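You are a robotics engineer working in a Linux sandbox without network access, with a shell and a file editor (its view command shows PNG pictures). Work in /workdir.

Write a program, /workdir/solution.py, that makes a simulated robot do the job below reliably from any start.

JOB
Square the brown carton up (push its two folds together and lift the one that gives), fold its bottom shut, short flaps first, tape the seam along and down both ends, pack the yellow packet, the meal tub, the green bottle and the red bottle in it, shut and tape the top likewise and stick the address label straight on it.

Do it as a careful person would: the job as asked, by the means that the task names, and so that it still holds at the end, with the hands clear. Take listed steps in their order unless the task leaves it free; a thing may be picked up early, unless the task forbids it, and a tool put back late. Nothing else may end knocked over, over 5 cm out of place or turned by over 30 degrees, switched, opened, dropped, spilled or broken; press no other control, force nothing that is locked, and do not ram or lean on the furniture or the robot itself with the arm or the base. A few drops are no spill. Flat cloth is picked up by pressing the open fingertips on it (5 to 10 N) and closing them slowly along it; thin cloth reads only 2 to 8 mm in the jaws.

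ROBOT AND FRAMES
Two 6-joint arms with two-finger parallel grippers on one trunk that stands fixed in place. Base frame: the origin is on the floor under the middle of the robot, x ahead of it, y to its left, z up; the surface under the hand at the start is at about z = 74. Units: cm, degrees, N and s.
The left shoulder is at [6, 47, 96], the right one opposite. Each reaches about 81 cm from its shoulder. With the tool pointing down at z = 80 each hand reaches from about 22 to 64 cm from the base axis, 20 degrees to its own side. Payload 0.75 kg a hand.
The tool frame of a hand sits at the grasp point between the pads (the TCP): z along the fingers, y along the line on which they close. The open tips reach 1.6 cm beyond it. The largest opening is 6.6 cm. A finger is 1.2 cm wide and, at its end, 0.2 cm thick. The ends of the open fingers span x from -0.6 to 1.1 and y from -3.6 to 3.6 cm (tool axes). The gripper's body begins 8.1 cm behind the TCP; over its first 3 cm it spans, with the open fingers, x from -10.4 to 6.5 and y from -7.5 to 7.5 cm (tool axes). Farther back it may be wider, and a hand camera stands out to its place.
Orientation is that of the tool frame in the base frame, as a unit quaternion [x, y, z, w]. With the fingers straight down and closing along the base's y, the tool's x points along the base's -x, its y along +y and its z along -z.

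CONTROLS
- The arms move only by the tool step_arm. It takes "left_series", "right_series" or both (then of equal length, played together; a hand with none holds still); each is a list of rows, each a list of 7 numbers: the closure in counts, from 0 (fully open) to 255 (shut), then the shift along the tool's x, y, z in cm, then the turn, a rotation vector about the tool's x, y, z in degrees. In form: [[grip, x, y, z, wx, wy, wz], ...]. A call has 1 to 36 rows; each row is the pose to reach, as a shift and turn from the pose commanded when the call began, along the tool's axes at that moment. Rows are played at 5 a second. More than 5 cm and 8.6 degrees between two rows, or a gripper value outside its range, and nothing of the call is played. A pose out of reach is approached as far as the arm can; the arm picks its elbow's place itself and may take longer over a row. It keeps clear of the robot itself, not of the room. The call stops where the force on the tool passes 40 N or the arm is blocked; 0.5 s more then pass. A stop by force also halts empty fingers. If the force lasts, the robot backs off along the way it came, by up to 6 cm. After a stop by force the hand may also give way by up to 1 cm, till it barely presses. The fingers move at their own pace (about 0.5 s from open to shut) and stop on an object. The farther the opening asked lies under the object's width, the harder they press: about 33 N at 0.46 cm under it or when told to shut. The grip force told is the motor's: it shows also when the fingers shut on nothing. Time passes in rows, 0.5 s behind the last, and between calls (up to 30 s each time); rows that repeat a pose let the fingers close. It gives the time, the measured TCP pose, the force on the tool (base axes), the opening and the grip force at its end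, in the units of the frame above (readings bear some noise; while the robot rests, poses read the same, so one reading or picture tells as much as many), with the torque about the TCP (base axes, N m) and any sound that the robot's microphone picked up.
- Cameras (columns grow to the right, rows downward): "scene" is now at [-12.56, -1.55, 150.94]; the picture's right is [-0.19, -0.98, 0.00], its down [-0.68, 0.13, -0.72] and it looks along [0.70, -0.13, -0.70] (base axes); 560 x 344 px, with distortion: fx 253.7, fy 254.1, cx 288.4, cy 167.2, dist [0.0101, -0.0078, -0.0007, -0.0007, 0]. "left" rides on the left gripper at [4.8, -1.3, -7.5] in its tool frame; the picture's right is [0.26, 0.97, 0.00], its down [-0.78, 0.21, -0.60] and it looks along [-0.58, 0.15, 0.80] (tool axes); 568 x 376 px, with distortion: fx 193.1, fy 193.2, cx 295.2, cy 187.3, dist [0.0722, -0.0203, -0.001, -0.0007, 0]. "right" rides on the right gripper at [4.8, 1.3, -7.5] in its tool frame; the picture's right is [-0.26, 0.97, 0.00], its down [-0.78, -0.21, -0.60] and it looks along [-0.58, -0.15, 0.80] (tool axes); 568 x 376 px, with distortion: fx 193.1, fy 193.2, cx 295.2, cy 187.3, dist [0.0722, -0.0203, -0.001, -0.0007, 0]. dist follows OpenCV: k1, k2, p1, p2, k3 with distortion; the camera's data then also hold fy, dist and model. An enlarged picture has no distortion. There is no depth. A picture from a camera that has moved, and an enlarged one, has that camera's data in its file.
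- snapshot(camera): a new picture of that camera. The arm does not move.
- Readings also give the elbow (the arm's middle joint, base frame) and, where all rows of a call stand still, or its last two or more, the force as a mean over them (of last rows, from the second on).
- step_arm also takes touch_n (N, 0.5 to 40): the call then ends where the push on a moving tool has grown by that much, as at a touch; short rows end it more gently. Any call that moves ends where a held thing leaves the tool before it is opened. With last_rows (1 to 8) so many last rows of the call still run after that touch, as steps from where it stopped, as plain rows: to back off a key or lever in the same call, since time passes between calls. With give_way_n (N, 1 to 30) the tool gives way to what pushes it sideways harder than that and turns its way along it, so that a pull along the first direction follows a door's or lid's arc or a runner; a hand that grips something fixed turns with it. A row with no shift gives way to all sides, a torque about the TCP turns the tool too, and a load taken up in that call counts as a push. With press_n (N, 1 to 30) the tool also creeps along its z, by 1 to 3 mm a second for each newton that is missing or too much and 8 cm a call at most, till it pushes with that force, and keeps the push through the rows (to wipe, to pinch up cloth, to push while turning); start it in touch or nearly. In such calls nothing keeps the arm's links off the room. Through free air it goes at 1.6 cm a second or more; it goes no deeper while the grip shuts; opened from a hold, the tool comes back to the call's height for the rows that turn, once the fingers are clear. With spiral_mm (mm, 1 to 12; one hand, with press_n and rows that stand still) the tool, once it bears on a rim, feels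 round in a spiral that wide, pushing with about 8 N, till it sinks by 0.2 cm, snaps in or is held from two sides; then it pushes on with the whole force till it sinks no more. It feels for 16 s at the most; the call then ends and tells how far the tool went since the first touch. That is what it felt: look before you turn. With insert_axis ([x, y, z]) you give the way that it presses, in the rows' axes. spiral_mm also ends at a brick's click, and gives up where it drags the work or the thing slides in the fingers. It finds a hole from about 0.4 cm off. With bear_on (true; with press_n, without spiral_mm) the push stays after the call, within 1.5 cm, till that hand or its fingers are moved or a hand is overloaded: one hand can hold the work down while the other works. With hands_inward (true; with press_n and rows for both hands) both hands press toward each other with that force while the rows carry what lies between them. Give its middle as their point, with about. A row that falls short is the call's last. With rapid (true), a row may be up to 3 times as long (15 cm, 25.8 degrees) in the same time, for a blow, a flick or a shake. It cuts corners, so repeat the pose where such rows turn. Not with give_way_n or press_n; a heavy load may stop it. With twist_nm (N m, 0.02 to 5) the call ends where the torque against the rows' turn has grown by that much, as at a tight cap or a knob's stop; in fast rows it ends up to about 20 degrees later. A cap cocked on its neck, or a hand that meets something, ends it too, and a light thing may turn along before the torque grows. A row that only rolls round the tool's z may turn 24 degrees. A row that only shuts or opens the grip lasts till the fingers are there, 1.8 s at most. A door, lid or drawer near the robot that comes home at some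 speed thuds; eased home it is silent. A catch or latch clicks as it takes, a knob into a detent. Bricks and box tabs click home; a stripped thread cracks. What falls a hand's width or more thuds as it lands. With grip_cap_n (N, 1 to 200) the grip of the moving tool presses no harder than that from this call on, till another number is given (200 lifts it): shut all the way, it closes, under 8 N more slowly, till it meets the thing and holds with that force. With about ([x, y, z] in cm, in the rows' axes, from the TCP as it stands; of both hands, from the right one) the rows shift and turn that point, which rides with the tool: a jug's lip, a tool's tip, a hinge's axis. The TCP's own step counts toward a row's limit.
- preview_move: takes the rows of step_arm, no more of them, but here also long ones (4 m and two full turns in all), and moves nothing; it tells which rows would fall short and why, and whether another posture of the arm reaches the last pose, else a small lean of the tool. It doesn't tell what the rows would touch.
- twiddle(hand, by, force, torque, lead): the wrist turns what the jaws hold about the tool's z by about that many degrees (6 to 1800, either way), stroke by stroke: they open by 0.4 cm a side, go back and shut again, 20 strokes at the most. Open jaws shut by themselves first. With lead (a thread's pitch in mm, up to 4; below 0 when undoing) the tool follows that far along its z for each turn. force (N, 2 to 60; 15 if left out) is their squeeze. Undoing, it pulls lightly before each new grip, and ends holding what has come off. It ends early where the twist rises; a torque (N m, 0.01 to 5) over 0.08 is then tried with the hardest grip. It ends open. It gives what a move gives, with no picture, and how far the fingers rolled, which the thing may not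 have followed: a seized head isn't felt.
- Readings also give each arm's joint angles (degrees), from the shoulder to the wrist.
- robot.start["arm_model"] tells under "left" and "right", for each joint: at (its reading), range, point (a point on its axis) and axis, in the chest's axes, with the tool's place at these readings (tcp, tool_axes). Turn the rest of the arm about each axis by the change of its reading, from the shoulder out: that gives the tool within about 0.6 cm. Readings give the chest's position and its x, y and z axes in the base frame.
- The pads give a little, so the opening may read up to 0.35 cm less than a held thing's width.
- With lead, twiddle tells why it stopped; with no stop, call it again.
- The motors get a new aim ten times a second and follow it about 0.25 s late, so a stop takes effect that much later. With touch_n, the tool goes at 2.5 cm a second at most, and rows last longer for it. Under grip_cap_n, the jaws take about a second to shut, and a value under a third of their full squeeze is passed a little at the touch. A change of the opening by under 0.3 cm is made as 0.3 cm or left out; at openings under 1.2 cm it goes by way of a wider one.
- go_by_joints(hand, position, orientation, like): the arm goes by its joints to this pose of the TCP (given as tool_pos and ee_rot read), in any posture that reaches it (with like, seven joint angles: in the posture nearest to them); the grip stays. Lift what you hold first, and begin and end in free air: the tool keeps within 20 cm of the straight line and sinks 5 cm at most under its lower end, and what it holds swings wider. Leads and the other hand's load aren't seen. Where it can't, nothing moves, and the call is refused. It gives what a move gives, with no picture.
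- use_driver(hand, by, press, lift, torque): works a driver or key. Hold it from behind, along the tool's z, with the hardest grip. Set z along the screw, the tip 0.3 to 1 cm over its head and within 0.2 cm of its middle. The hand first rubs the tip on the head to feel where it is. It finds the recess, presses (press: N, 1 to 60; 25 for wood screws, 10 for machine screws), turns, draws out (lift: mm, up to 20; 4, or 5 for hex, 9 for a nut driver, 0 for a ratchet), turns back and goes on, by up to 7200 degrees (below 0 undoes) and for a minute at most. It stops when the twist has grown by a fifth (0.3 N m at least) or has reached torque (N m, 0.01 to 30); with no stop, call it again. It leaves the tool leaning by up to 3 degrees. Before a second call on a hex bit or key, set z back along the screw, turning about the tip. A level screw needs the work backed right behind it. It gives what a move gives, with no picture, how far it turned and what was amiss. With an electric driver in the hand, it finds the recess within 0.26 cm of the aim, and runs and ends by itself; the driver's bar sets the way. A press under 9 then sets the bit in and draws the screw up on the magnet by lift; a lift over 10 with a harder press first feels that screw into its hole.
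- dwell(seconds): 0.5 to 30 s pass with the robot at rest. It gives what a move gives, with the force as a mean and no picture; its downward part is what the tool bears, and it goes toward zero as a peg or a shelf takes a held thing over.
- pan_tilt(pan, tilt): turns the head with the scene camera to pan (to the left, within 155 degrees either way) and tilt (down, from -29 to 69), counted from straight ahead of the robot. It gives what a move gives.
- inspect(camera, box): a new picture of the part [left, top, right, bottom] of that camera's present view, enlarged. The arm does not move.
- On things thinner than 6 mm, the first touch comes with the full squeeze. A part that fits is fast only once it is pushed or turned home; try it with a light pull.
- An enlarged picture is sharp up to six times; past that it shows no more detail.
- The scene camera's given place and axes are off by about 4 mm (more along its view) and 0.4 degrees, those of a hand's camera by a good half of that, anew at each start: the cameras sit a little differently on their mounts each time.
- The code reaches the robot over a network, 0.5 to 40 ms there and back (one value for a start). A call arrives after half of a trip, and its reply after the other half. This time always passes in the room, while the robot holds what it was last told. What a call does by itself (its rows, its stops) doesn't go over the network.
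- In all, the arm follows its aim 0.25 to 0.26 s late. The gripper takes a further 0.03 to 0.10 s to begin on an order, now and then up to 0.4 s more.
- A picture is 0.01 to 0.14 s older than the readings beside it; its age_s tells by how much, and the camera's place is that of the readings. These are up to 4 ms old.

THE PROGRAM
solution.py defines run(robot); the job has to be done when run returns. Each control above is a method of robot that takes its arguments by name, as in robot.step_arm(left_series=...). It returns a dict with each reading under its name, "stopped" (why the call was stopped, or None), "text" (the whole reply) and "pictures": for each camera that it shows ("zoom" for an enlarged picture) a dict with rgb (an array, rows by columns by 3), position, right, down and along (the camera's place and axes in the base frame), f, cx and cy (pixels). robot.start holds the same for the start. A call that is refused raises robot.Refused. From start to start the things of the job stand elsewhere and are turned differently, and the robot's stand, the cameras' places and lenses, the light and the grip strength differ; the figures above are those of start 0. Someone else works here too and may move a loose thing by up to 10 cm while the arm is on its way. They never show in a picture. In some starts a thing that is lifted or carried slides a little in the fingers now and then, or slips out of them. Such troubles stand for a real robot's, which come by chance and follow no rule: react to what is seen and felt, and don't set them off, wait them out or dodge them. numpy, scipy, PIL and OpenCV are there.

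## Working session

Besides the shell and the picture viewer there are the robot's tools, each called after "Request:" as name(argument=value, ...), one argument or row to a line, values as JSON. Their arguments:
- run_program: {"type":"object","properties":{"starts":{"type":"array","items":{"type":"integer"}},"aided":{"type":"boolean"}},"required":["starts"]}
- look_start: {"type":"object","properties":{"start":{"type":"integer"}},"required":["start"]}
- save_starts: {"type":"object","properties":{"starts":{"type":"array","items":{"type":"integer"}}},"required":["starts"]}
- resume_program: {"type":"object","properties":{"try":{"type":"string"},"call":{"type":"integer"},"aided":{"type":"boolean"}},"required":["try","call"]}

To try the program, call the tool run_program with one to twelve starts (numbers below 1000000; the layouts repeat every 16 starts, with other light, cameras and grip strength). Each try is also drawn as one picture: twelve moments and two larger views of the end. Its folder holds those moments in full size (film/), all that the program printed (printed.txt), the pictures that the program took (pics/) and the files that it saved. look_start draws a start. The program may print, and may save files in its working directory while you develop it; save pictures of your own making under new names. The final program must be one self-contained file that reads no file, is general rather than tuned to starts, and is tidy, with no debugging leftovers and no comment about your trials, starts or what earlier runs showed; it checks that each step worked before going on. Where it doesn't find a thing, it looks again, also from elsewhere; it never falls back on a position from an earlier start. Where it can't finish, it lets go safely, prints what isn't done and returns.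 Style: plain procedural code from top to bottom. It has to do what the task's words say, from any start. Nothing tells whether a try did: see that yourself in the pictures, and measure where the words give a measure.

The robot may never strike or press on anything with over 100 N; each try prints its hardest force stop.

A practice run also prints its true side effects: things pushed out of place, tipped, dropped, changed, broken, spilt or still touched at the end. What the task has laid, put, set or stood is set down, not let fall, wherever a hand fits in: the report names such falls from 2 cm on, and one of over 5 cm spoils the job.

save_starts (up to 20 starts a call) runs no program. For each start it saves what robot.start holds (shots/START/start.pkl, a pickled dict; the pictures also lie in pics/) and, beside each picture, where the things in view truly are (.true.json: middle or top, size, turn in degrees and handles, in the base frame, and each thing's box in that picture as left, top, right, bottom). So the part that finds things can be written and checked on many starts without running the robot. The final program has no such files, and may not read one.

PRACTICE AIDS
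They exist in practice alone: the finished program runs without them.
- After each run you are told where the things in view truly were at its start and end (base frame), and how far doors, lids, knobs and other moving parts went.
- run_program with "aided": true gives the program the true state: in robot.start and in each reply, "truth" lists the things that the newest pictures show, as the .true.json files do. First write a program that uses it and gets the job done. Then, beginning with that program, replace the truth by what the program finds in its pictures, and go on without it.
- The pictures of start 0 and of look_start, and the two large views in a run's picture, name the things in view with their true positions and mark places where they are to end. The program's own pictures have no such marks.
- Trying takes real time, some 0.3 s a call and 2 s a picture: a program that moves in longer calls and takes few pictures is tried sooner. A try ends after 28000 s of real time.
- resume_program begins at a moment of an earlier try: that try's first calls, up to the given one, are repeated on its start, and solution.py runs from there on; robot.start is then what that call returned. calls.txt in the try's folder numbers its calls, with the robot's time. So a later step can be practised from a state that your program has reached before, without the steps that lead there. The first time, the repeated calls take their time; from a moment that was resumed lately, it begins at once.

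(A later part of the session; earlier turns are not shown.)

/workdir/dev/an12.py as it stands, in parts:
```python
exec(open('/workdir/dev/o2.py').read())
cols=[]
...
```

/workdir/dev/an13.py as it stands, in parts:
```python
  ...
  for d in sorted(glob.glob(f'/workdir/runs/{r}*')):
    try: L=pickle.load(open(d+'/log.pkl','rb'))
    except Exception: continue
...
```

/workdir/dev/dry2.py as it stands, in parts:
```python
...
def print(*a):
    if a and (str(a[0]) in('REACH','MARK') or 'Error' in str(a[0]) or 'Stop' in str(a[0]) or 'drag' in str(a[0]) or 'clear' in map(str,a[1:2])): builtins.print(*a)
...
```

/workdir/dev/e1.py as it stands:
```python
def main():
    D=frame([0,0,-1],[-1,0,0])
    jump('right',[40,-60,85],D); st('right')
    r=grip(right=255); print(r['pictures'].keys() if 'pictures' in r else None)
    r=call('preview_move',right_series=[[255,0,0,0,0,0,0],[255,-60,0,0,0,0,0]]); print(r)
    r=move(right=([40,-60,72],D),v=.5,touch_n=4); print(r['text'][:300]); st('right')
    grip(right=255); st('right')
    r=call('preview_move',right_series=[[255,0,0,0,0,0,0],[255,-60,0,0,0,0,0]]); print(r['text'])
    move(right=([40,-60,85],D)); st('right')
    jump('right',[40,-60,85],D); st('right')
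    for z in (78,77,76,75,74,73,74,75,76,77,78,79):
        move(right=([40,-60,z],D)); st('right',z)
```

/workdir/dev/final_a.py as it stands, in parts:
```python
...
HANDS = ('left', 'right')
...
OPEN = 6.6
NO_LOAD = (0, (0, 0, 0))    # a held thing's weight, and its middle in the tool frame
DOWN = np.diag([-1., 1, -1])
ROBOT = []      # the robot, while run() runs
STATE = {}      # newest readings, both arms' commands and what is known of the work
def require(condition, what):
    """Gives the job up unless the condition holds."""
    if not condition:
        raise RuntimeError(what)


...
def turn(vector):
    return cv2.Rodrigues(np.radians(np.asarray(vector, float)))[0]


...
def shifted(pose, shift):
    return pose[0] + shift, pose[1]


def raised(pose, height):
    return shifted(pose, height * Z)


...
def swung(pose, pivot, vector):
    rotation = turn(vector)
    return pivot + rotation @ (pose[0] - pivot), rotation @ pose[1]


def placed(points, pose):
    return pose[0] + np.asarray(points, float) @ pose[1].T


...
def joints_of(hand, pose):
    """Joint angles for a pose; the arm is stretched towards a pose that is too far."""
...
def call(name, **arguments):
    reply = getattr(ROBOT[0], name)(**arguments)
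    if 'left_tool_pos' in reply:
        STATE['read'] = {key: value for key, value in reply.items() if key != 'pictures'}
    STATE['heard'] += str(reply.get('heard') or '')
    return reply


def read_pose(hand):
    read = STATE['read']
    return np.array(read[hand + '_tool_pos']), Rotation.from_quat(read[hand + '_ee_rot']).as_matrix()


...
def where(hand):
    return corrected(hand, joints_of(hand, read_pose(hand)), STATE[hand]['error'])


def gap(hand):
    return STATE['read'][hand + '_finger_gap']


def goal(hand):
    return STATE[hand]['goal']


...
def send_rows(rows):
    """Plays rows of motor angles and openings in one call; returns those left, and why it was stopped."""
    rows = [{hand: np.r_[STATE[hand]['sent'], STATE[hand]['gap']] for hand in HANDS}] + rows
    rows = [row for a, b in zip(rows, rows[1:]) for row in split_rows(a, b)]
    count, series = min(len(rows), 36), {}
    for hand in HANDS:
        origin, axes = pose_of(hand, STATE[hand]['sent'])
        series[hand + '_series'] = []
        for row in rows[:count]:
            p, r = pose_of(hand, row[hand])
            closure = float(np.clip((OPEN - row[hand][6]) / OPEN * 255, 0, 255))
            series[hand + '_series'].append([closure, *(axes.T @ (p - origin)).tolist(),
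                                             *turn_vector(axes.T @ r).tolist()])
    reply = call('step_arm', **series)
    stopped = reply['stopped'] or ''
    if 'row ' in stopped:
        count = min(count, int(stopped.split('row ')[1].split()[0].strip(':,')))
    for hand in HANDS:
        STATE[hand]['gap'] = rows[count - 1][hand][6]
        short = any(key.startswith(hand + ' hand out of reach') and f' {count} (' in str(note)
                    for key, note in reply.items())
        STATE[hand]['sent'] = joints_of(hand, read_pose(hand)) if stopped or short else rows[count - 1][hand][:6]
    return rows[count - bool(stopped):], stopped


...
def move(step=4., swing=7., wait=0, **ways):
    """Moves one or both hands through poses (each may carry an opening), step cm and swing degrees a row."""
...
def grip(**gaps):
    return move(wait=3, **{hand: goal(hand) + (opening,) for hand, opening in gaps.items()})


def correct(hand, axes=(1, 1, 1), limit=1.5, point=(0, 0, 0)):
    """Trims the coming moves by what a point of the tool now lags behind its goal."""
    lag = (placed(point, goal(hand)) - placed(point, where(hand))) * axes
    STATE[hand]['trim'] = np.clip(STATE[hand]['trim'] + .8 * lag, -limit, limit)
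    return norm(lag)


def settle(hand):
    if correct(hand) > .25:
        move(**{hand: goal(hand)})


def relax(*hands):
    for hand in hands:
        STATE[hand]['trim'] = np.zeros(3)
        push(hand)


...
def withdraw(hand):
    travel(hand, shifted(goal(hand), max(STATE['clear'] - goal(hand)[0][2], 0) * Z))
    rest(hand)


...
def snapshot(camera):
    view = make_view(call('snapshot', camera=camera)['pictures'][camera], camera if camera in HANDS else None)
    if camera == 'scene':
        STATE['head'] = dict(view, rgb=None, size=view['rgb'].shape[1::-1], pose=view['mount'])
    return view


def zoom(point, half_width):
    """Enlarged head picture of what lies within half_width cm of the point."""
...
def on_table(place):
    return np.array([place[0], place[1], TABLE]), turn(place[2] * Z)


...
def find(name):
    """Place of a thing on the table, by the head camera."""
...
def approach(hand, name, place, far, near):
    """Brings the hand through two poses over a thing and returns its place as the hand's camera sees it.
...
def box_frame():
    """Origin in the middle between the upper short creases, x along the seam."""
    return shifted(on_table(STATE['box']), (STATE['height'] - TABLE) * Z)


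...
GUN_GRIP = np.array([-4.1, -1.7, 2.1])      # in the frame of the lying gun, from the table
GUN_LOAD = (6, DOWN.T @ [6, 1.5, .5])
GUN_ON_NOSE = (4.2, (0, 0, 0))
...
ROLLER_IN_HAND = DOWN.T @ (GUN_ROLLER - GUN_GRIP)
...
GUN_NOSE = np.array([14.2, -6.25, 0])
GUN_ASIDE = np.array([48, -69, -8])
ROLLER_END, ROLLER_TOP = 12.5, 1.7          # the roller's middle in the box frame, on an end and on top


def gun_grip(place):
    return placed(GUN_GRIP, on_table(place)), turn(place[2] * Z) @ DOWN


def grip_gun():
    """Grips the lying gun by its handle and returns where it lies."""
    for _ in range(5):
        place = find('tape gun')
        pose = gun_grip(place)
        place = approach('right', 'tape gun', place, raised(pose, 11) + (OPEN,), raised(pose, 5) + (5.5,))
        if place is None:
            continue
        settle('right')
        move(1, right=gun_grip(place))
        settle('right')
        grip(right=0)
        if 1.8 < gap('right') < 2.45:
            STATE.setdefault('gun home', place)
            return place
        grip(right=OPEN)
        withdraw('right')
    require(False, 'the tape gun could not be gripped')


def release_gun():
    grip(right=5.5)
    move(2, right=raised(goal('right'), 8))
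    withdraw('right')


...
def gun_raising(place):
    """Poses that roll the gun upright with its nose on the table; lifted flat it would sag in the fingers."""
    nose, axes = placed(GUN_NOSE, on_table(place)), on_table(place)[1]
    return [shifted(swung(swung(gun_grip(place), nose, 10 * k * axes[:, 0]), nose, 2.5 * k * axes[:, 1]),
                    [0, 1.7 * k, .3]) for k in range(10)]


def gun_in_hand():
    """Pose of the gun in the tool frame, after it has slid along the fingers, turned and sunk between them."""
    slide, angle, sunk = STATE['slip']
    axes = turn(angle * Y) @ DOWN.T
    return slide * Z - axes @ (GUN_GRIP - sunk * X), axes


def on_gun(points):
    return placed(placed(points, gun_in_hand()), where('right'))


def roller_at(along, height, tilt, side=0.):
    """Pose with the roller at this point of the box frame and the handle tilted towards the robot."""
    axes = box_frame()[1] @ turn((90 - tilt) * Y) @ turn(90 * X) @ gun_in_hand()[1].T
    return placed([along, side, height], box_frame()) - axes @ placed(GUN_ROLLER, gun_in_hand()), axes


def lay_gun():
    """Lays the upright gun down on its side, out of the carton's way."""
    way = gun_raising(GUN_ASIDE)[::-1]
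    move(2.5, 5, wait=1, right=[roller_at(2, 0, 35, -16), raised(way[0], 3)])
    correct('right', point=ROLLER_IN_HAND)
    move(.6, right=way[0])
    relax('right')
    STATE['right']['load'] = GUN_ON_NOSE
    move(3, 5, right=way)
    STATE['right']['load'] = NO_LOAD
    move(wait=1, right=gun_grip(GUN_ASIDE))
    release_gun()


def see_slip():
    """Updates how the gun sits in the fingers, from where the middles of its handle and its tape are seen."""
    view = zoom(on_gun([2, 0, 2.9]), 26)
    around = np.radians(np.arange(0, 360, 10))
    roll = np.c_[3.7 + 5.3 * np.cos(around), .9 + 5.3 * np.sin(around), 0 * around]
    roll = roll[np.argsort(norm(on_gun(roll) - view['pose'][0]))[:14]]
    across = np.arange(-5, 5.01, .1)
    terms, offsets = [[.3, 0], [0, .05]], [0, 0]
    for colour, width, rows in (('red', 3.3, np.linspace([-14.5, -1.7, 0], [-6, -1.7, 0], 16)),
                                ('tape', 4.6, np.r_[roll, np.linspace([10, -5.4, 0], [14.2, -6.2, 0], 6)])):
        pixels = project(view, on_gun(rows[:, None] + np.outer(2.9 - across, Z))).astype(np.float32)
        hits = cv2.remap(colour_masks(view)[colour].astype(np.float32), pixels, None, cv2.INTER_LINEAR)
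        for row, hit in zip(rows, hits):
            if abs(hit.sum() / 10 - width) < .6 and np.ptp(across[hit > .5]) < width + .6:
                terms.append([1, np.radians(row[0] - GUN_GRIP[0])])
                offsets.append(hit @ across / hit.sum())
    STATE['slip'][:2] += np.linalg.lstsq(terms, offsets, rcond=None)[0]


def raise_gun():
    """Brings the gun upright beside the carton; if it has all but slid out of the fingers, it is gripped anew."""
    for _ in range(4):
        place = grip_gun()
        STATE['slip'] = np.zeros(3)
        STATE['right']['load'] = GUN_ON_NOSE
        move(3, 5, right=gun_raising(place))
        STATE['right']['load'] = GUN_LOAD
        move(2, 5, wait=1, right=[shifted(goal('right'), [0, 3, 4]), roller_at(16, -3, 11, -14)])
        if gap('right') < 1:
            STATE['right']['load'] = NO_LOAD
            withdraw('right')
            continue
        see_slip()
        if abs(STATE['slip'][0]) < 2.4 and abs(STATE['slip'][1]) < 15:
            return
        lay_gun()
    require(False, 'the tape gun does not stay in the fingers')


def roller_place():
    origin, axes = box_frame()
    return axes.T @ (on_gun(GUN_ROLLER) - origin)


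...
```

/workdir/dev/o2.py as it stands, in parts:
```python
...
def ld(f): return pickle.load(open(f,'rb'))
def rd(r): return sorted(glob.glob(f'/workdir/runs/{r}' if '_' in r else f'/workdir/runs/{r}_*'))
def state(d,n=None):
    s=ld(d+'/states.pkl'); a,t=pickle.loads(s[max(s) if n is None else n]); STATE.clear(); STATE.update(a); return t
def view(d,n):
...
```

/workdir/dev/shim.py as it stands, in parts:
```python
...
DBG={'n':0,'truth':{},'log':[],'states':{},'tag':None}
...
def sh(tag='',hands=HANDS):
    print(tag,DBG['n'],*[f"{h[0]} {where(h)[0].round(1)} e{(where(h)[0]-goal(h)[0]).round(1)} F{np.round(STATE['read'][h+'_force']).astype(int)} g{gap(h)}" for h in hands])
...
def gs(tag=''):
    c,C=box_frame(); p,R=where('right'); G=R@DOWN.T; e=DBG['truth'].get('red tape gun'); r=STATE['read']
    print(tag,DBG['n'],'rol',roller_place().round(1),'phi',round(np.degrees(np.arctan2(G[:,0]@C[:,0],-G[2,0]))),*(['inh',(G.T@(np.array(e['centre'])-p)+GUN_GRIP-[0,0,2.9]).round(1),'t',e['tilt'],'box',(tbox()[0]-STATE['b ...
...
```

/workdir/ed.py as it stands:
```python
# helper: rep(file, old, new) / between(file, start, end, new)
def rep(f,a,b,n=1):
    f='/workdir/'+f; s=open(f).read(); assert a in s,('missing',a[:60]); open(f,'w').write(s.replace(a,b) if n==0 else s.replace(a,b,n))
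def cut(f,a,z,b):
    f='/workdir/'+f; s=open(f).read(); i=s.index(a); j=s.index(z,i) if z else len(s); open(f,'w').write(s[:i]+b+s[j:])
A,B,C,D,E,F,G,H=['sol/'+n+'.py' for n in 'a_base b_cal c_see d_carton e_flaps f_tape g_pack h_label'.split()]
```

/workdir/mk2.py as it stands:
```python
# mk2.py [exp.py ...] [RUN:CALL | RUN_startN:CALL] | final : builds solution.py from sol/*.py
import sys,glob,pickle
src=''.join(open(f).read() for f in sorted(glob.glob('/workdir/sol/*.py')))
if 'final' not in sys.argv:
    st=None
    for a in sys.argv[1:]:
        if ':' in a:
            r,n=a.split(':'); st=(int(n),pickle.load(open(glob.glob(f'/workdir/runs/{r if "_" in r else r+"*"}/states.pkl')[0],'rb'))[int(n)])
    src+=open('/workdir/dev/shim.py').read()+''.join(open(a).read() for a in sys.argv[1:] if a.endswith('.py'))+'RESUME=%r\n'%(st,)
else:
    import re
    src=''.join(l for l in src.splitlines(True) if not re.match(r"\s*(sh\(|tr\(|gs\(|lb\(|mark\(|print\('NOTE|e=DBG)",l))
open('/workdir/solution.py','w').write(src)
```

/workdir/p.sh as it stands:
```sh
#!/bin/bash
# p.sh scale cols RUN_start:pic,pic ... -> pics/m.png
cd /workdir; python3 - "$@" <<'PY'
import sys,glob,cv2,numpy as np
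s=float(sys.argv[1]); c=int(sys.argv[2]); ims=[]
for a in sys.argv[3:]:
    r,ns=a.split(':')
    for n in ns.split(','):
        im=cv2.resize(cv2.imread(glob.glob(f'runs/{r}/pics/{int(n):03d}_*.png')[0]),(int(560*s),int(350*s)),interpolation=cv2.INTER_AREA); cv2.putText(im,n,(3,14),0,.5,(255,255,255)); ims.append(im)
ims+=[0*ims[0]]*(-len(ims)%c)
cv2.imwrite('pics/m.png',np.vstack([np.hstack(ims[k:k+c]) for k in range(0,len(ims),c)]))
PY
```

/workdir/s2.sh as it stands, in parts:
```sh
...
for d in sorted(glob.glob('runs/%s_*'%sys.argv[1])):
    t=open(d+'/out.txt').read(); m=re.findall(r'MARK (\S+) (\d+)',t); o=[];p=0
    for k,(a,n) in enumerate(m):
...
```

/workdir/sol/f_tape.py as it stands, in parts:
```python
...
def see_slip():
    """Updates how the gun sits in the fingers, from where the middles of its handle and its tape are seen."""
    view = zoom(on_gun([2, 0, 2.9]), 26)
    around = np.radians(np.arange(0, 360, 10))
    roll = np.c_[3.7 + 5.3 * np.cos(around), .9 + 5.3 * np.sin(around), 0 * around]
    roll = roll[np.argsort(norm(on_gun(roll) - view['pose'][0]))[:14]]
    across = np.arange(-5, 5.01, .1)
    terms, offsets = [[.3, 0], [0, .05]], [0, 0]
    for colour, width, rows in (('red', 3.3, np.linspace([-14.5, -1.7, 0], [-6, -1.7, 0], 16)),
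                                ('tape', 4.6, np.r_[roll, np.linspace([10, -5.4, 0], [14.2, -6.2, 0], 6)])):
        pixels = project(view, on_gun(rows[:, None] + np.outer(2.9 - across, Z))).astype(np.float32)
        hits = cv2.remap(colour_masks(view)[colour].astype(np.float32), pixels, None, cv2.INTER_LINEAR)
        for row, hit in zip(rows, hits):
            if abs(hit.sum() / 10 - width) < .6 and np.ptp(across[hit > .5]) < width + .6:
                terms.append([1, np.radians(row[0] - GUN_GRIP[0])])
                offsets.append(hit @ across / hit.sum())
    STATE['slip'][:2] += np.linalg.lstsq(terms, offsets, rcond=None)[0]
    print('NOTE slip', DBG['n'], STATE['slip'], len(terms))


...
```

View /workdir/pics/m.png

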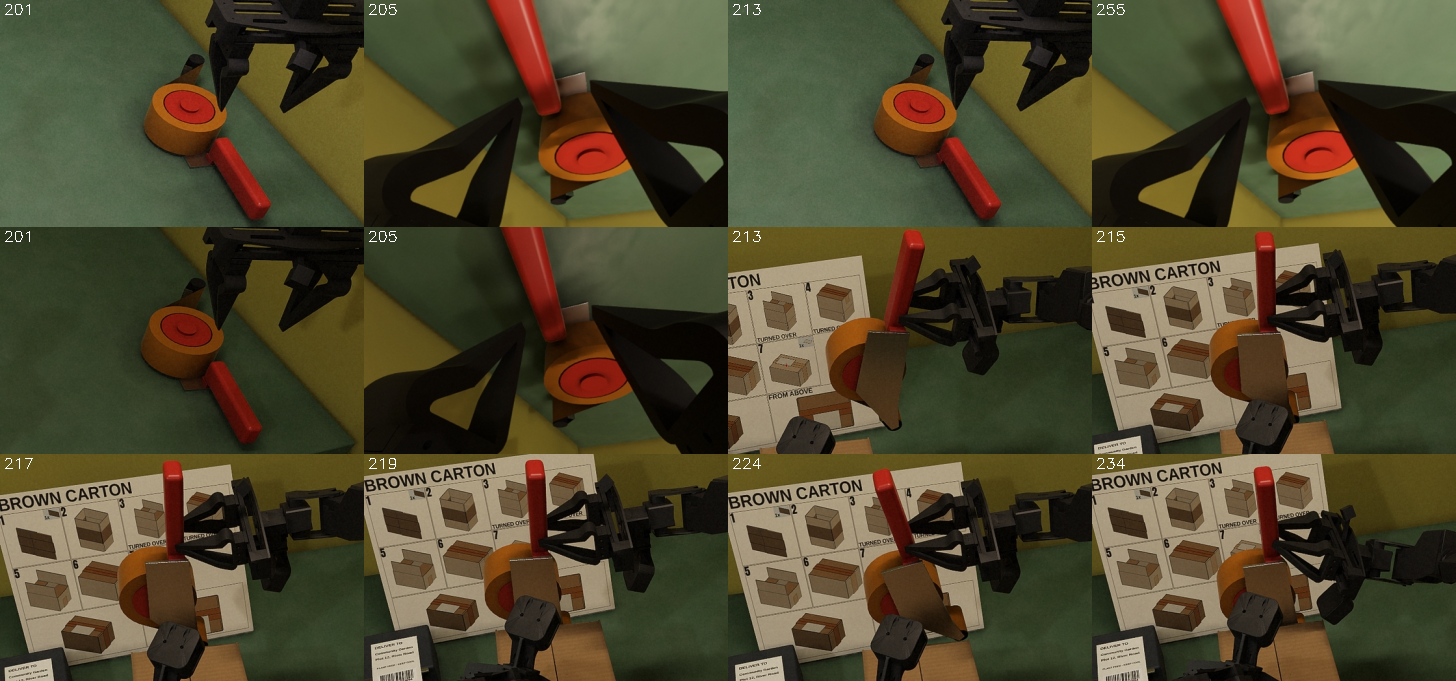

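```bash
cd /workdir && cat > solution.py <<'EOF'
def run(robot):
    r=robot.start
    print({k:r[k] for k in r if k.startswith('right') and 'elbow' not in k})
    robot.snapshot(camera='right'); r=robot.snapshot(camera='scene')
    robot.inspect(camera='scene',box=[380,90,500,164])
EOF
cat > /tmp/q.py <<'EOF'
exec(open('/workdir/dev/o2.py').read())
for d in rd('085')+rd('086')+rd('088'):
    L=ld(d+'/log.pkl'); S=ld(d+'/states.pkl'); o=[]
    for n,name,kw,r,fr in L:
        if name=='step_arm' and any('grip_gun' in f for f in fr) and kw['right_series'][-1][0]>250:
            a,T=pickle.loads(S[n]); STATE.update(a); o.append(f"{r['right_finger_gap']}{(where('right')[0]-goal('right')[0]).round(1)}")
    sl=[l.split('[')[1].split(']')[0].split()[:2] for l,m in zip(open(d+'/out.txt'),list(open(d+'/out.txt'))[1:]) if l.startswith('NOTE slip') and (m.startswith('MARK gun') or m.startswith('laid'))]
    print(d.split('start')[1],*[x.replace('  ',' ').replace('[ ','[') for x in o[1:3]],[o[k][:4] for k in range(len(o)) if not 2.1<float(o[k].split('[')[0])<2.3],*[f'{float(a):.1f}/{float(b):.0f}' for a,b in sl])
EOF
python3 /tmp/q.py
```

```text
11 2.18[-0. -0. -0.2] 2.18[-0.2 0.2 -0.3] [] 0.3/6 0.0/4
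12 2.19[-0.1 0.2 -0.1] 2.19[-0.1 0.1 -0. ] [] -0.0/3 -0.1/2
18 2.2[0.1 0.1 -0.2] 2.17[-0.1 0.1 -0.3] [] -0.0/3 -0.2/2
25 2.16[-0.1 0.1 -0.2] 2.16[-0. -0. -0.1] [] 0.3/2 0.4/2
29 2.21[0.1 0.1 -0.1] 2.18[-0.  0.1 -0.2] [] 0.3/1 0.3/2
32 2.62[0.2 -0.1 0. ] 2.59[0.1 -0.  0. ] ['2.62', '2.59', '2.03', '2.59', '2.1['] -0.5/-0 -0.4/2
35 2.59[-0. -0. -0.] 2.59[-0.1 0.1 0. ] ['2.59', '2.59'] -0.4/-0 -0.2/1
42 2.18[-0.1 -0.1 -0. ] 2.16[-0.1 -0. -0.1] [] 0.2/2 0.0/2
12 2.19[-0.2 0.2 -0.2] 2.2[-0.1 0.2 -0. ] ['2.6['] -0.1/2 0.1/4
33 2.19[-0.2 0.3 -0.2] 2.17[-0.2 0.2 -0.3] [] 0.2/1 0.2/2 0.3/2
34 2.21[-0.2 0.2 -0.2] 2.21[-0.1 0.1 -0.2] [] -0.0/2 -0.0/3
36 2.17[-0.1 0.3 -0.2] 2.17[-0.1 0.2 -0.2] [] -0.0/3 -0.1/-1
37 2.18[-0.1 0.1 -0.1] 2.18[-0.  0.1 -0.1] [] -0.1/4 -0.1/5
38 2.18[-0.1 0.2 -0.1] 2.19[-0.1 0.3 -0.2] [] 0.0/0 -0.1/3
39 2.18[-0.1 0.2 -0.3] 2.18[-0.1 0.2 -0.3] [] 0.0/3 0.0/2
40 2.17[-0.1 0.2 -0.2] 2.2[-0.1 0.1 -0.1] [] -0.4/3 -0.3/2
43 2.12[-0.3 0.1 -0.3] 2.2[0.3 -0.1 -0. ] [] -0.3/3 0.1/3
47 2.17[-0.2 0.3 -0.2] 2.19[0.2 0. -0.1] [] 0.0/2 0.2/3
204 2.19[-0.1 0.1 -0. ] 2.19[-0.1 0.1 -0. ] [] -0.4/1 -0.4/2
208 2.19[0.4 0.1 0. ] 2.13[0.2 0.1 -0. ] ['2.6[', '2.6['] -0.2/0 -0.1/-0
209 2.17[-0.  0.2 -0.2] 2.17[-0.1 -0. -0.2] [] -0.1/2 0.0/2
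```

Request:
resume_program(
  try="087_start204",
  call=177,
)

```text
start 204: the program ran to its end; ended at 333 s after 3 calls; force stops 0; side effects: order back bottom is still touched; order front bottom is still touched; order gun is still touched; picture: runs/089_start204/film.png
truly, at the start (base frame, cm): brown carton middle [45.0, -4.0, 74.2], turned -90.0 degrees; yellow packet middle [41.3, 27.4, 75.7], turned -143.0 degrees; brown carton inside top [40.3, -4.0, 81.8], turned -90.0 degrees; meal tub middle [46.5, 11.5, 76.2], turned 140.0 degrees; green bottle middle [33.4, 18.3, 78.2], turned -108.0 degrees; red bottle middle [32.8, 25.7, 78.2], turned -63.0 degrees; address label middle [56.0, 17.0, 81.5], turned -90.0 degrees; brown carton back bottom flap middle [35.9, -19.0, 75.1], turned to 0.0 degrees (shut 90.0, open 0.0); brown carton front bottom flap middle [35.9, -4.0, 74.2], turned to 0.0 degrees (shut 90.0, open 0.0); brown carton left bottom flap middle [36.3, -0.5, 74.8], turned to 0.0 degrees (shut 90.0, open 0.0); brown carton back wall middle [45.0, -19.0, 75.1], turned to 178.0 degrees (shut 90.0, open 0.0); brown carton left wall middle [45.0, -0.5, 74.8], turned to 2.0 degrees (shut 90.0, open 0.0); brown carton back top flap middle [54.1, -19.0, 75.1], turned to 0.0 degrees (shut 90.0, open 0.0); brown carton front top flap middle [54.1, -4.0, 74.2], turned to 0.0 degrees (shut 90.0, open 0.0); brown carton left top flap middle [53.7, -0.5, 74.8], turned to 0.0 degrees (shut 90.0, open 0.0); red tape gun middle [46.4, -42.1, 76.9], turned 10.0 degrees
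truly, at the end (base frame, cm): brown carton middle [44.2, -1.2, 86.9], turned 175.0 degrees; yellow packet middle [41.3, 27.4, 75.7], turned -143.0 degrees; brown carton inside top [43.6, -8.8, 91.6], turned 175.0 degrees; meal tub middle [46.5, 11.5, 76.2], turned 140.0 degrees; green bottle middle [33.4, 18.3, 78.2], turned -108.0 degrees; red bottle middle [32.8, 25.7, 78.2], turned -63.0 degrees; address label middle [56.0, 17.0, 81.5], turned -90.0 degrees; brown carton right bottom flap middle [35.9, -8.3, 91.8], turned to 90.0 degrees (shut 90.0, open 0.0); red tape gun middle [48.5, -67.9, 76.9], turned -6.0 degrees; brown carton back bottom flap middle [42.6, -12.6, 92.2], turned to 90.3 degrees (shut 90.0, open 0.0); brown carton front bottom flap middle [43.9, -5.0, 92.2], turned to 89.7 degrees (shut 90.0, open 0.0); brown carton right wall middle [32.1, -7.8, 86.9], turned to 87.4 degrees (shut 90.0, open 0.0); brown carton back wall middle [42.2, -16.4, 86.9], turned to 92.6 degrees (shut 90.0, open 0.0); brown carton left bottom flap middle [50.6, -9.3, 91.8], turned to 90.0 degrees (shut 90.0, open 0.0); brown carton right top flap middle [32.1, -7.8, 78.1], turned to 0.0 degrees (shut 90.0, open 0.0); brown carton back top flap middle [42.3, -16.3, 77.8], turned to 1.5 degrees (shut 90.0, open 0.0)
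truly, parts that move: brown carton back bottom flap turns from 90 (shut) to 0 (open) degrees: 0 at the start, 0 to 90.3 on the way, 90.3 at the end; brown carton front bottom flap turns from 90 (shut) to 0 (open) degrees: 0 at the start, 0 to 89.7 on the way, 89.7 at the end; brown carton left bottom flap turns from 90 (shut) to 0 (open) degrees: 0 at the start, 0 to 90.1 on the way, 90 at the end; brown carton back wall turns from 90 (shut) to 0 (open) degrees: 178 at the start, 45 to 178 on the way, 92.6 at the end; brown carton left wall turns from 90 (shut) to 0 (open) degrees: 2 at the start, 2 to 135 on the way, 87.4 at the end; brown carton back top flap turns from 90 (shut) to 0 (open) degrees: 0 at the start, -1 to 4.4 on the way, 1.5 at the end; brown carton front top flap turns from 90 (shut) to 0 (open) degrees: 0 at the start, -3.3 to 2.2 on the way, -0.4 at the end; brown carton left top flap turns from 90 (shut) to 0 (open) degrees: 0 at the start, 0 to 0 on the way, -0 at the end
{'right_tool_pos': [44.33, -69.38, 76.06], 'right_ee_rot': [0.038, 0.999, -0.003, -0.007], 'right_force': [-6.0, 3.5, 5.3], 'right_mean force': [-4.12, 2.09, 4.88], 'right_wrist_torque': [-0.24, -0.04, -0.16], 'right_finger_gap': 2.58, 'right_gripper_force': 32.1, 'right_joint angles': [-30.0, 36.7, 0.0, 96.4, -0.9, 47.5, -25.0], "right joints allow a turn about the tool's z of": [200.0, -150.0]}
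```

```bash
cd /workdir && ls runs/088_start209/pics/*.png | xargs -n1 basename | awk -F_ '$1>200&&$1<226' | tr '\n' ' '; ./p.sh .9 3 087_start209:215,219,222 088_start209:215,219,222 2>&1 | tail -1
```

```text
202_right.png 204_right.png 212_zoom.png 214_zoom.png 216_zoom.png 218_zoom.png 221_zoom.png IndexError: list index out of range
```

View /workdir/pics/m.png

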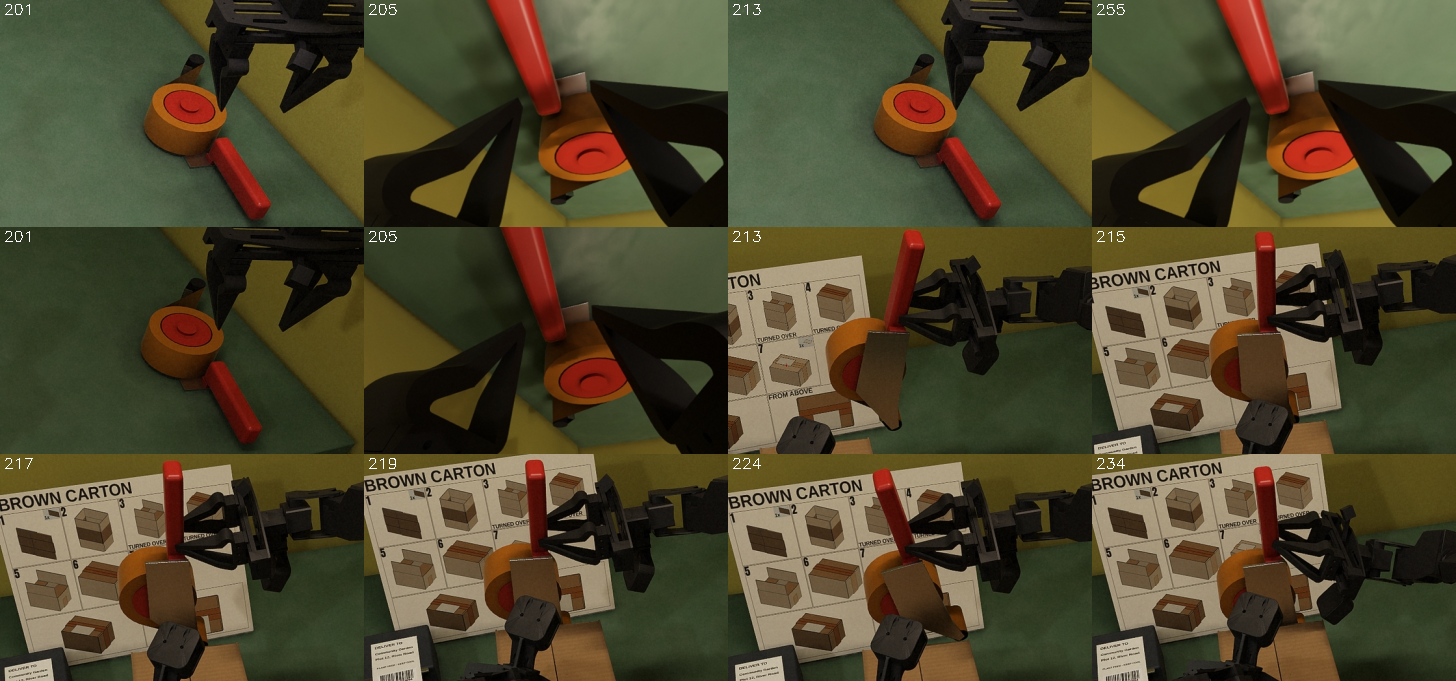

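```bash
cd /workdir && ./p.sh .8 3 087_start209:215,219,222 088_start209:214,218,221
```

```text
(no output)
```

View /workdir/pics/m.png

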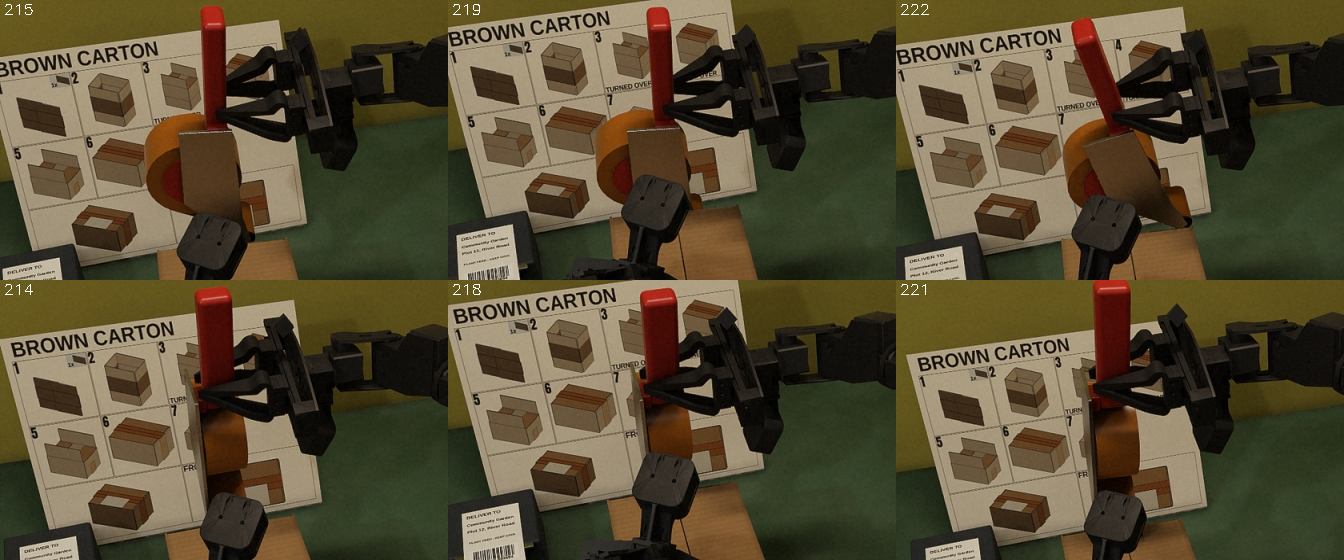

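```bash
cd /workdir && cat > solution.py <<'EOF'
def run(robot):
    r=robot.start
    print({k:r[k] for k in r if k.startswith('right') and 'elbow' not in k and 'allow' not in k}, r.get('stopped'), r.get('heard'))
    robot.snapshot(camera='right')
    robot.inspect(camera='scene',box=[320,70,500,180])
EOF
```

```text
(no output)
```

Request:
resume_program(
  try="087_start209",
  call=179,
)

```text
start 209: the program ran to its end; ended at 342 s after 2 calls; force stops 0; side effects: order back bottom is still touched; order front bottom is still touched; order gun is still touched; picture: runs/090_start209/film.png
truly, at the start (base frame, cm): brown carton middle [47.8, -8.0, 74.2], turned -87.0 degrees; yellow packet middle [52.6, 28.3, 75.7], turned -81.0 degrees; brown carton inside top [43.1, -8.2, 81.8], turned -87.0 degrees; meal tub middle [41.1, 14.1, 76.2], turned 123.0 degrees; green bottle middle [49.2, 15.5, 78.2], turned 88.0 degrees; red bottle middle [35.2, 24.2, 78.2], turned 130.0 degrees; address label middle [62.9, 14.4, 81.5], turned -88.0 degrees; brown carton left bottom flap middle [38.9, -4.8, 74.8], turned to 0.0 degrees (shut 90.0, open 0.0); brown carton front bottom flap middle [38.7, -8.4, 74.2], turned to 0.0 degrees (shut 90.0, open 0.0); brown carton left wall middle [47.7, -4.5, 74.8], turned to 2.0 degrees (shut 90.0, open 0.0); brown carton back bottom flap middle [39.4, -23.3, 75.1], turned to 0.0 degrees (shut 90.0, open 0.0); brown carton back wall middle [48.5, -22.9, 75.1], turned to 178.0 degrees (shut 90.0, open 0.0); brown carton left top flap middle [56.4, -4.1, 74.8], turned to 0.0 degrees (shut 90.0, open 0.0); brown carton front top flap middle [56.9, -7.6, 74.2], turned to 0.0 degrees (shut 90.0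, open 0.0); brown carton back top flap middle [57.6, -22.5, 75.1], turned to 0.0 degrees (shut 90.0, open 0.0); label feeder middle [65.5, 14.5, 77.7], turned -88.0 degrees
truly, at the end (base frame, cm): brown carton middle [43.3, -1.7, 86.9], turned 176.0 degrees; yellow packet middle [52.6, 28.3, 75.7], turned -81.0 degrees; brown carton inside top [42.7, -9.4, 91.6], turned 176.0 degrees; meal tub middle [41.1, 14.1, 76.2], turned 123.0 degrees; green bottle middle [49.2, 15.5, 78.2], turned 88.0 degrees; red bottle middle [35.2, 24.2, 78.2], turned 130.0 degrees; address label middle [62.9, 14.4, 81.5], turned -88.0 degrees; brown carton right bottom flap middle [35.0, -9.0, 91.8], turned to 90.0 degrees (shut 90.0, open 0.0); brown carton back bottom flap middle [41.8, -13.2, 92.2], turned to 90.3 degrees (shut 90.0, open 0.0); brown carton front bottom flap middle [43.0, -5.5, 92.2], turned to 89.8 degrees (shut 90.0, open 0.0); red tape gun middle [50.3, -57.6, 84.0], turned 6.0 degrees; brown carton right wall middle [31.2, -8.5, 86.9], turned to 87.4 degrees (shut 90.0, open 0.0); brown carton back wall middle [41.5, -17.0, 86.9], turned to 92.6 degrees (shut 90.0, open 0.0); brown carton left bottom flap middle [49.7, -9.8, 91.8], turned to 90.0 degrees (shut 90.0, open 0.0); brown carton right top flap middle [31.2, -8.5, 78.1], turned to 0.0 degrees (shut 90.0, open 0.0); brown carton left wall middle [53.5, -10.2, 86.9], turned to 87.4 degrees (shut 90.0, open 0.0)
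truly, parts that move: brown carton left bottom flap turns from 90 (shut) to 0 (open) degrees: 0 at the start, 0 to 90 on the way, 90 at the end; brown carton front bottom flap turns from 90 (shut) to 0 (open) degrees: 0 at the start, 0 to 89.8 on the way, 89.8 at the end; brown carton left wall turns from 90 (shut) to 0 (open) degrees: 2 at the start, 2 to 135 on the way, 87.4 at the end; brown carton back bottom flap turns from 90 (shut) to 0 (open) degrees: 0 at the start, 0 to 90.4 on the way, 90.3 at the end; brown carton back wall turns from 90 (shut) to 0 (open) degrees: 178 at the start, 45 to 178 on the way, 92.6 at the end; brown carton left top flap turns from 90 (shut) to 0 (open) degrees: 0 at the start, 0 to 0 on the way, -0 at the end; brown carton front top flap turns from 90 (shut) to 0 (open) degrees: 0 at the start, -0.3 to 4 on the way, 1.6 at the end; brown carton back top flap turns from 90 (shut) to 0 (open) degrees: 0 at the start, -0.8 to 2.2 on the way, 0.4 at the end
{'right_tool_pos': [46.24, -62.22, 85.95], 'right_ee_rot': [0.201, 0.663, 0.719, -0.052], 'right_force': [0.5, 0.2, -2.0], 'right_wrist_torque': [-0.41, 0.28, -0.03], 'right_finger_gap': 3.44, 'right_gripper_force': 33.0, 'right_joint angles': [-44.1, 58.9, 0.0, 76.3, 68.2, 113.3, -28.1]} None None
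```

```bash
cd /workdir && ls runs/089*/pics/*.png runs/090*/pics/*.png | xargs -n1 basename | tr '\n' ' '; python3 -c "
import cv2,glob,numpy as np
f=[sorted(glob.glob('runs/%s*/pics/*_%s.png'%(r,k)))[-1] for r in('089','090') for k in('right','zoom')]
cv2.imwrite('pics/m.png',np.hstack([cv2.resize(cv2.imread(x),(400,255),interpolation=cv2.INTER_AREA) for x in f]))"
```

```text
211_right.png 212_scene.png 213_zoom.png 213_right.png 214_zoom.png 
```

View /workdir/pics/m.png

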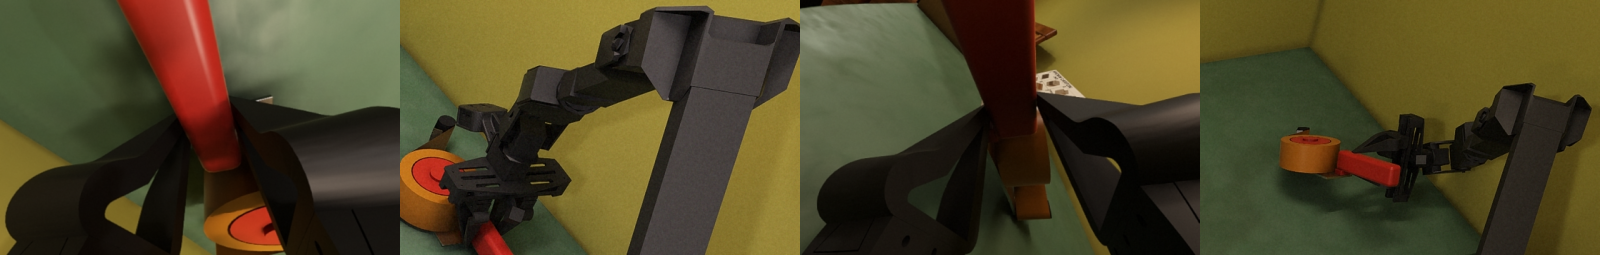

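```bash
cd /workdir && cat > /tmp/e.py <<'EOF'
exec(open('ed.py').read())
cut(F,"def gun_grip(place):","def release_gun():",'''def gun_in_hand():
    """Pose of the gun in the tool frame, after it has slid along the fingers, turned and sunk between them."""
    slide, angle, sunk = STATE['slip']
    axes = turn(angle * Y) @ DOWN.T
    return slide * Z - axes @ (GUN_GRIP - sunk * X), axes


def holding_gun(pose):
    """The hand's pose that gives the gun this pose."""
    axes = pose[1] @ gun_in_hand()[1].T
    return pose[0] - axes @ gun_in_hand()[0], axes


def gun_grip(place):
    return holding_gun(on_table(place))


def grip_gun():
    """Grips the lying gun by its handle, as near to its head as the blade allows, and returns where it lies."""
    STATE['slip'] = np.zeros(3)
    for _ in range(5):
        place = find('tape gun')
        pose = gun_grip(place)
        place = approach('right', 'tape gun', place, raised(pose, 11) + (OPEN,), raised(pose, 5) + (5.5,))
        if place is None:
            continue
        for back in 0, .4, .8:
            settle('right')
            move(1, right=shifted(gun_grip(place), -back * on_table(place)[1][:, 0]))
            settle('right')
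            grip(right=0)
            if 1.8 < gap('right') < 2.45:
                STATE.setdefault('gun home', place)
                return place
            grip(right=5.5)
        withdraw('right')
    require(False, 'the tape gun could not be gripped')


''')
cut(F,"    nose, axes = placed(GUN_NOSE","def on_gun(",'''    lying = on_table(place)
    nose, (along, across, _) = placed(GUN_NOSE, lying), lying[1].T
    return [holding_gun(shifted(swung(swung(lying, nose, 10 * k * along), nose, 2.5 * k * across), [0, 1.7 * k, .3]))
            for k in range(10)]


''')
cut(F,"    axes = box_frame()[1] @ turn((90 - tilt)","def see_slip(",'''    axes = box_frame()[1] @ turn((90 - tilt) * Y) @ turn(90 * X)
    return holding_gun((placed([along, side, height], box_frame()), axes))


def roll_gun_down():
    """Rolls the gun, which stands on its nose, back onto its side and lets go of it."""
    relax('right')
    STATE['right']['load'] = GUN_ON_NOSE
    move(3, 5, right=gun_raising(GUN_ASIDE)[::-1])
    STATE['right']['load'] = NO_LOAD
    move(wait=1, right=gun_grip(GUN_ASIDE))
    gs('laid')
    release_gun()


def lay_gun():
    """Lays the upright gun down, out of the carton's way."""
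    on_nose = gun_raising(GUN_ASIDE)[-1]
    move(2.5, 5, wait=1, right=[roller_at(2, 0, 35, -16), raised(on_nose, 3)])
    correct('right', point=ROLLER_IN_HAND)
    move(.6, right=on_nose)
    roll_gun_down()


''')
cut(F,"def raise_gun():","def roller_place():",'''def sits_well():
    """Whether the gun is still deep and straight enough between the fingers to tape with."""
    return 1.8 < gap('right') < 2.6 and abs(STATE['slip'][0]) < 1.7 and abs(STATE['slip'][1]) < 14


def raise_gun():
    """Brings the gun upright beside the carton; if it has slipped on the way, it is laid down and gripped anew."""
    for _ in range(5):
        place = grip_gun()
        STATE['right']['load'] = GUN_ON_NOSE
        move(3, 5, right=gun_raising(place))
        if not sits_well():
            roll_gun_down()
            continue
        STATE['right']['load'] = GUN_LOAD
        move(2, 5, wait=1, right=[shifted(goal('right'), [0, 3, 4]), roller_at(*BESIDE_FAR_END)])
        see_slip()
        if sits_well():
            return
        lay_gun()
    require(False, 'the tape gun does not stay in the fingers')


''')
rep(F,"ROLLER_END, ROLLER_TOP = 12.5","BESIDE_FAR_END = 16, -3, 11, -14\nROLLER_END, ROLLER_TOP = 12.5")
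EOF
python3 /tmp/e.py; cat > dev/x7.py <<'EOF'
def main():
    for h in HANDS: STATE[h]['sent']=STATE[h]['sent']+joints_of(h,(np.array(ROBOT[0].start[h+'_tool_pos']),Rotation.from_quat(ROBOT[0].start[h+'_ee_rot']).as_matrix()))-joints_of(h,read_pose(h))
    print(STATE['read']['right_tool_pos'],ROBOT[0].start['right_tool_pos'],ROBOT[0].start['right_finger_gap'])
    call('snapshot',camera='right')
    relax('right')
    way=gun_raising(GUN_ASIDE)[::-1]
    for k in range(0,10,2):
        move(3,5,right=way[k:k+2]); e=DBG['truth']['red tape gun']; sh(f"{k} {e['centre']} {e['yaw']} {e['tilt']}",['right'])
    STATE['right']['load'] = NO_LOAD
    move(wait=1, right=gun_grip(GUN_ASIDE)); release_gun(); raise_gun(); gs('up')
EOF
python3 - <<'EOF'
import pickle
L=pickle.load(open('/workdir/runs/088_start209/log.pkl','rb'))
for n,name,kw,r,fr in L:
    if 175<=n<=179: print(n,fr[1:3],r.get('right_tool_pos'))
EOF
python3 mk2.py dev/x7.py 088_start209:178
```

```text
175 ['raise_gun:1143', 'grip_gun:1046'] [43.64, -69.8, 75.93]
176 ['raise_gun:1143', 'grip_gun:1047'] [43.68, -69.95, 76.13]
177 ['raise_gun:1143', 'grip_gun:1048'] [43.67, -70.02, 76.15]
178 ['raise_gun:1146', 'send_rows:222'] [46.25, -62.58, 86.16]
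179 ['raise_gun:1148', 'send_rows:222'] [58.62, -24.59, 109.42]
```

Request:
resume_program(
  try="087_start209",
  call=179,
  aided=true,
)

```text
start 209: the program ran to its end; ended at 379 s after 24 calls; force stops 0; side effects: order back bottom is still touched; order front bottom is still touched; order gun is still touched; picture: runs/091_start209/film.png
truly, at the start (base frame, cm): brown carton middle [47.8, -8.0, 74.2], turned -87.0 degrees; yellow packet middle [52.6, 28.3, 75.7], turned -81.0 degrees; brown carton inside top [43.1, -8.2, 81.8], turned -87.0 degrees; meal tub middle [41.1, 14.1, 76.2], turned 123.0 degrees; green bottle middle [49.2, 15.5, 78.2], turned 88.0 degrees; red bottle middle [35.2, 24.2, 78.2], turned 130.0 degrees; address label middle [62.9, 14.4, 81.5], turned -88.0 degrees; brown carton left bottom flap middle [38.9, -4.8, 74.8], turned to 0.0 degrees (shut 90.0, open 0.0); brown carton front bottom flap middle [38.7, -8.4, 74.2], turned to 0.0 degrees (shut 90.0, open 0.0); brown carton left wall middle [47.7, -4.5, 74.8], turned to 2.0 degrees (shut 90.0, open 0.0); brown carton back bottom flap middle [39.4, -23.3, 75.1], turned to 0.0 degrees (shut 90.0, open 0.0); brown carton back wall middle [48.5, -22.9, 75.1], turned to 178.0 degrees (shut 90.0, open 0.0); brown carton left top flap middle [56.4, -4.1, 74.8], turned to 0.0 degrees (shut 90.0, open 0.0); brown carton front top flap middle [56.9, -7.6, 74.2], turned to 0.0 degrees (shut 90.0, open 0.0); brown carton back top flap middle [57.6, -22.5, 75.1], turned to 0.0 degrees (shut 90.0, open 0.0); label feeder middle [65.5, 14.5, 77.7], turned -88.0 degrees
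truly, at the end (base frame, cm): brown carton middle [43.3, -1.8, 86.9], turned 176.0 degrees; brown carton inside top [42.7, -9.4, 91.6], turned 176.0 degrees; meal tub middle [41.1, 14.1, 76.2], turned 123.0 degrees; red bottle middle [35.2, 24.2, 78.2], turned 130.0 degrees; address label middle [62.9, 14.4, 81.5], turned -88.0 degrees; brown carton right bottom flap middle [35.0, -9.0, 91.8], turned to 90.0 degrees (shut 90.0, open 0.0); brown carton front bottom flap middle [43.0, -5.6, 92.3], turned to 88.7 degrees (shut 90.0, open 0.0); brown carton back bottom flap middle [41.8, -13.2, 92.2], turned to 90.3 degrees (shut 90.0, open 0.0); red tape gun middle [58.3, -26.3, 90.1], turned 23.0 degrees; brown carton right wall middle [31.2, -8.6, 86.9], turned to 87.4 degrees (shut 90.0, open 0.0); brown carton back wall middle [41.5, -17.0, 86.9], turned to 92.6 degrees (shut 90.0, open 0.0); brown carton left bottom flap middle [49.7, -9.8, 91.8], turned to 90.0 degrees (shut 90.0, open 0.0); brown carton right top flap middle [31.2, -8.6, 78.1], turned to 0.0 degrees (shut 90.0, open 0.0); brown carton left wall middle [53.5, -10.3, 86.9], turned to 87.4 degrees (shut 90.0, open 0.0); brown carton back top flap middle [41.5, -17.0, 77.8], turned to 0.7 degrees (shut 90.0, open 0.0); brown carton left top flap middle [53.5, -10.3, 78.2], turned to -0.0 degrees (shut 90.0, open 0.0)
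truly, parts that move: brown carton left bottom flap turns from 90 (shut) to 0 (open) degrees: 0 at the start, 0 to 90 on the way, 90 at the end; brown carton front bottom flap turns from 90 (shut) to 0 (open) degrees: 0 at the start, 0 to 89.8 on the way, 88.7 at the end; brown carton left wall turns from 90 (shut) to 0 (open) degrees: 2 at the start, 2 to 87.4 on the way, 87.4 at the end; brown carton back bottom flap turns from 90 (shut) to 0 (open) degrees: 0 at the start, 0 to 90.3 on the way, 90.3 at the end; brown carton back wall turns from 90 (shut) to 0 (open) degrees: 178 at the start, 92.6 to 178 on the way, 92.6 at the end; brown carton left top flap turns from 90 (shut) to 0 (open) degrees: 0 at the start, 0 to 0 on the way, -0 at the end; brown carton front top flap turns from 90 (shut) to 0 (open) degrees: 0 at the start, 0 to 0 on the way, 0 at the end; brown carton back top flap turns from 90 (shut) to 0 (open) degrees: 0 at the start, 0 to 0.7 on the way, 0.7 at the end
```

```bash
cd /workdir && cut -c1-170 runs/091*/out.txt
```

```text
[46.25, -62.58, 86.16] [46.21, -62.29, 86.04] 2.17
0 [50.3, -63.1, 84.8] -4.0 84 180 r [ 45.4 -62.2  84.5] e[-0.2  0.5 -0.6] F[-1  0 -7] g2.17
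2 [50.0, -63.8, 83.9] -4.0 64 181 r [ 45.  -63.5  83.2] e[ 0.   0.8 -0.7] F[ 7 -8 -7] g2.17
4 [49.5, -64.6, 82.4] -4.0 43 182 r [ 44.6 -64.9  81.4] e[ 0.2  0.9 -0.5] F[ 8 -5 -4] g2.17
6 [48.9, -66.1, 79.7] -6.0 21 183 r [ 44.1 -66.8  78.6] e[ 0.2  1.  -0.8] F[ 7 -6 -7] g2.17
8 [49.0, -68.3, 76.9] -8.0 0 184 r [ 44.2 -69.2  76. ] e[ 0.5  0.9 -0.4] F[ 5 -4  1] g2.17
NOTE approach 193 tape gun [-0.2 -0.1  0.1] 0.66
   near 0.66 27283
NOTE slip 202 [-0.1  1.9  0. ] 10
up 202 rol [ 14.  -16.4 -16.3] phi 12 inh [ 0.4  0.2 -0.2] t 94 box [ 0.3 -0.3 -3.4] F [-10   0   2] T 0.09 g 2.17 
END 202 real 113
```

```bash
cd /workdir && python3 - <<'EOF'
s=open('dev/x7.py').read()
s=s.replace("""e=DBG['truth']['red tape gun']; sh(f"{k} {e['centre']} {e['yaw']} {e['tilt']}",['right'])""","zoom([48,-64,80],22); sh(k,['right'])")
open('dev/x7.py','w').write(s)
EOF
python3 mk2.py dev/x7.py 088_start209:178
```

```text
(no output)
```

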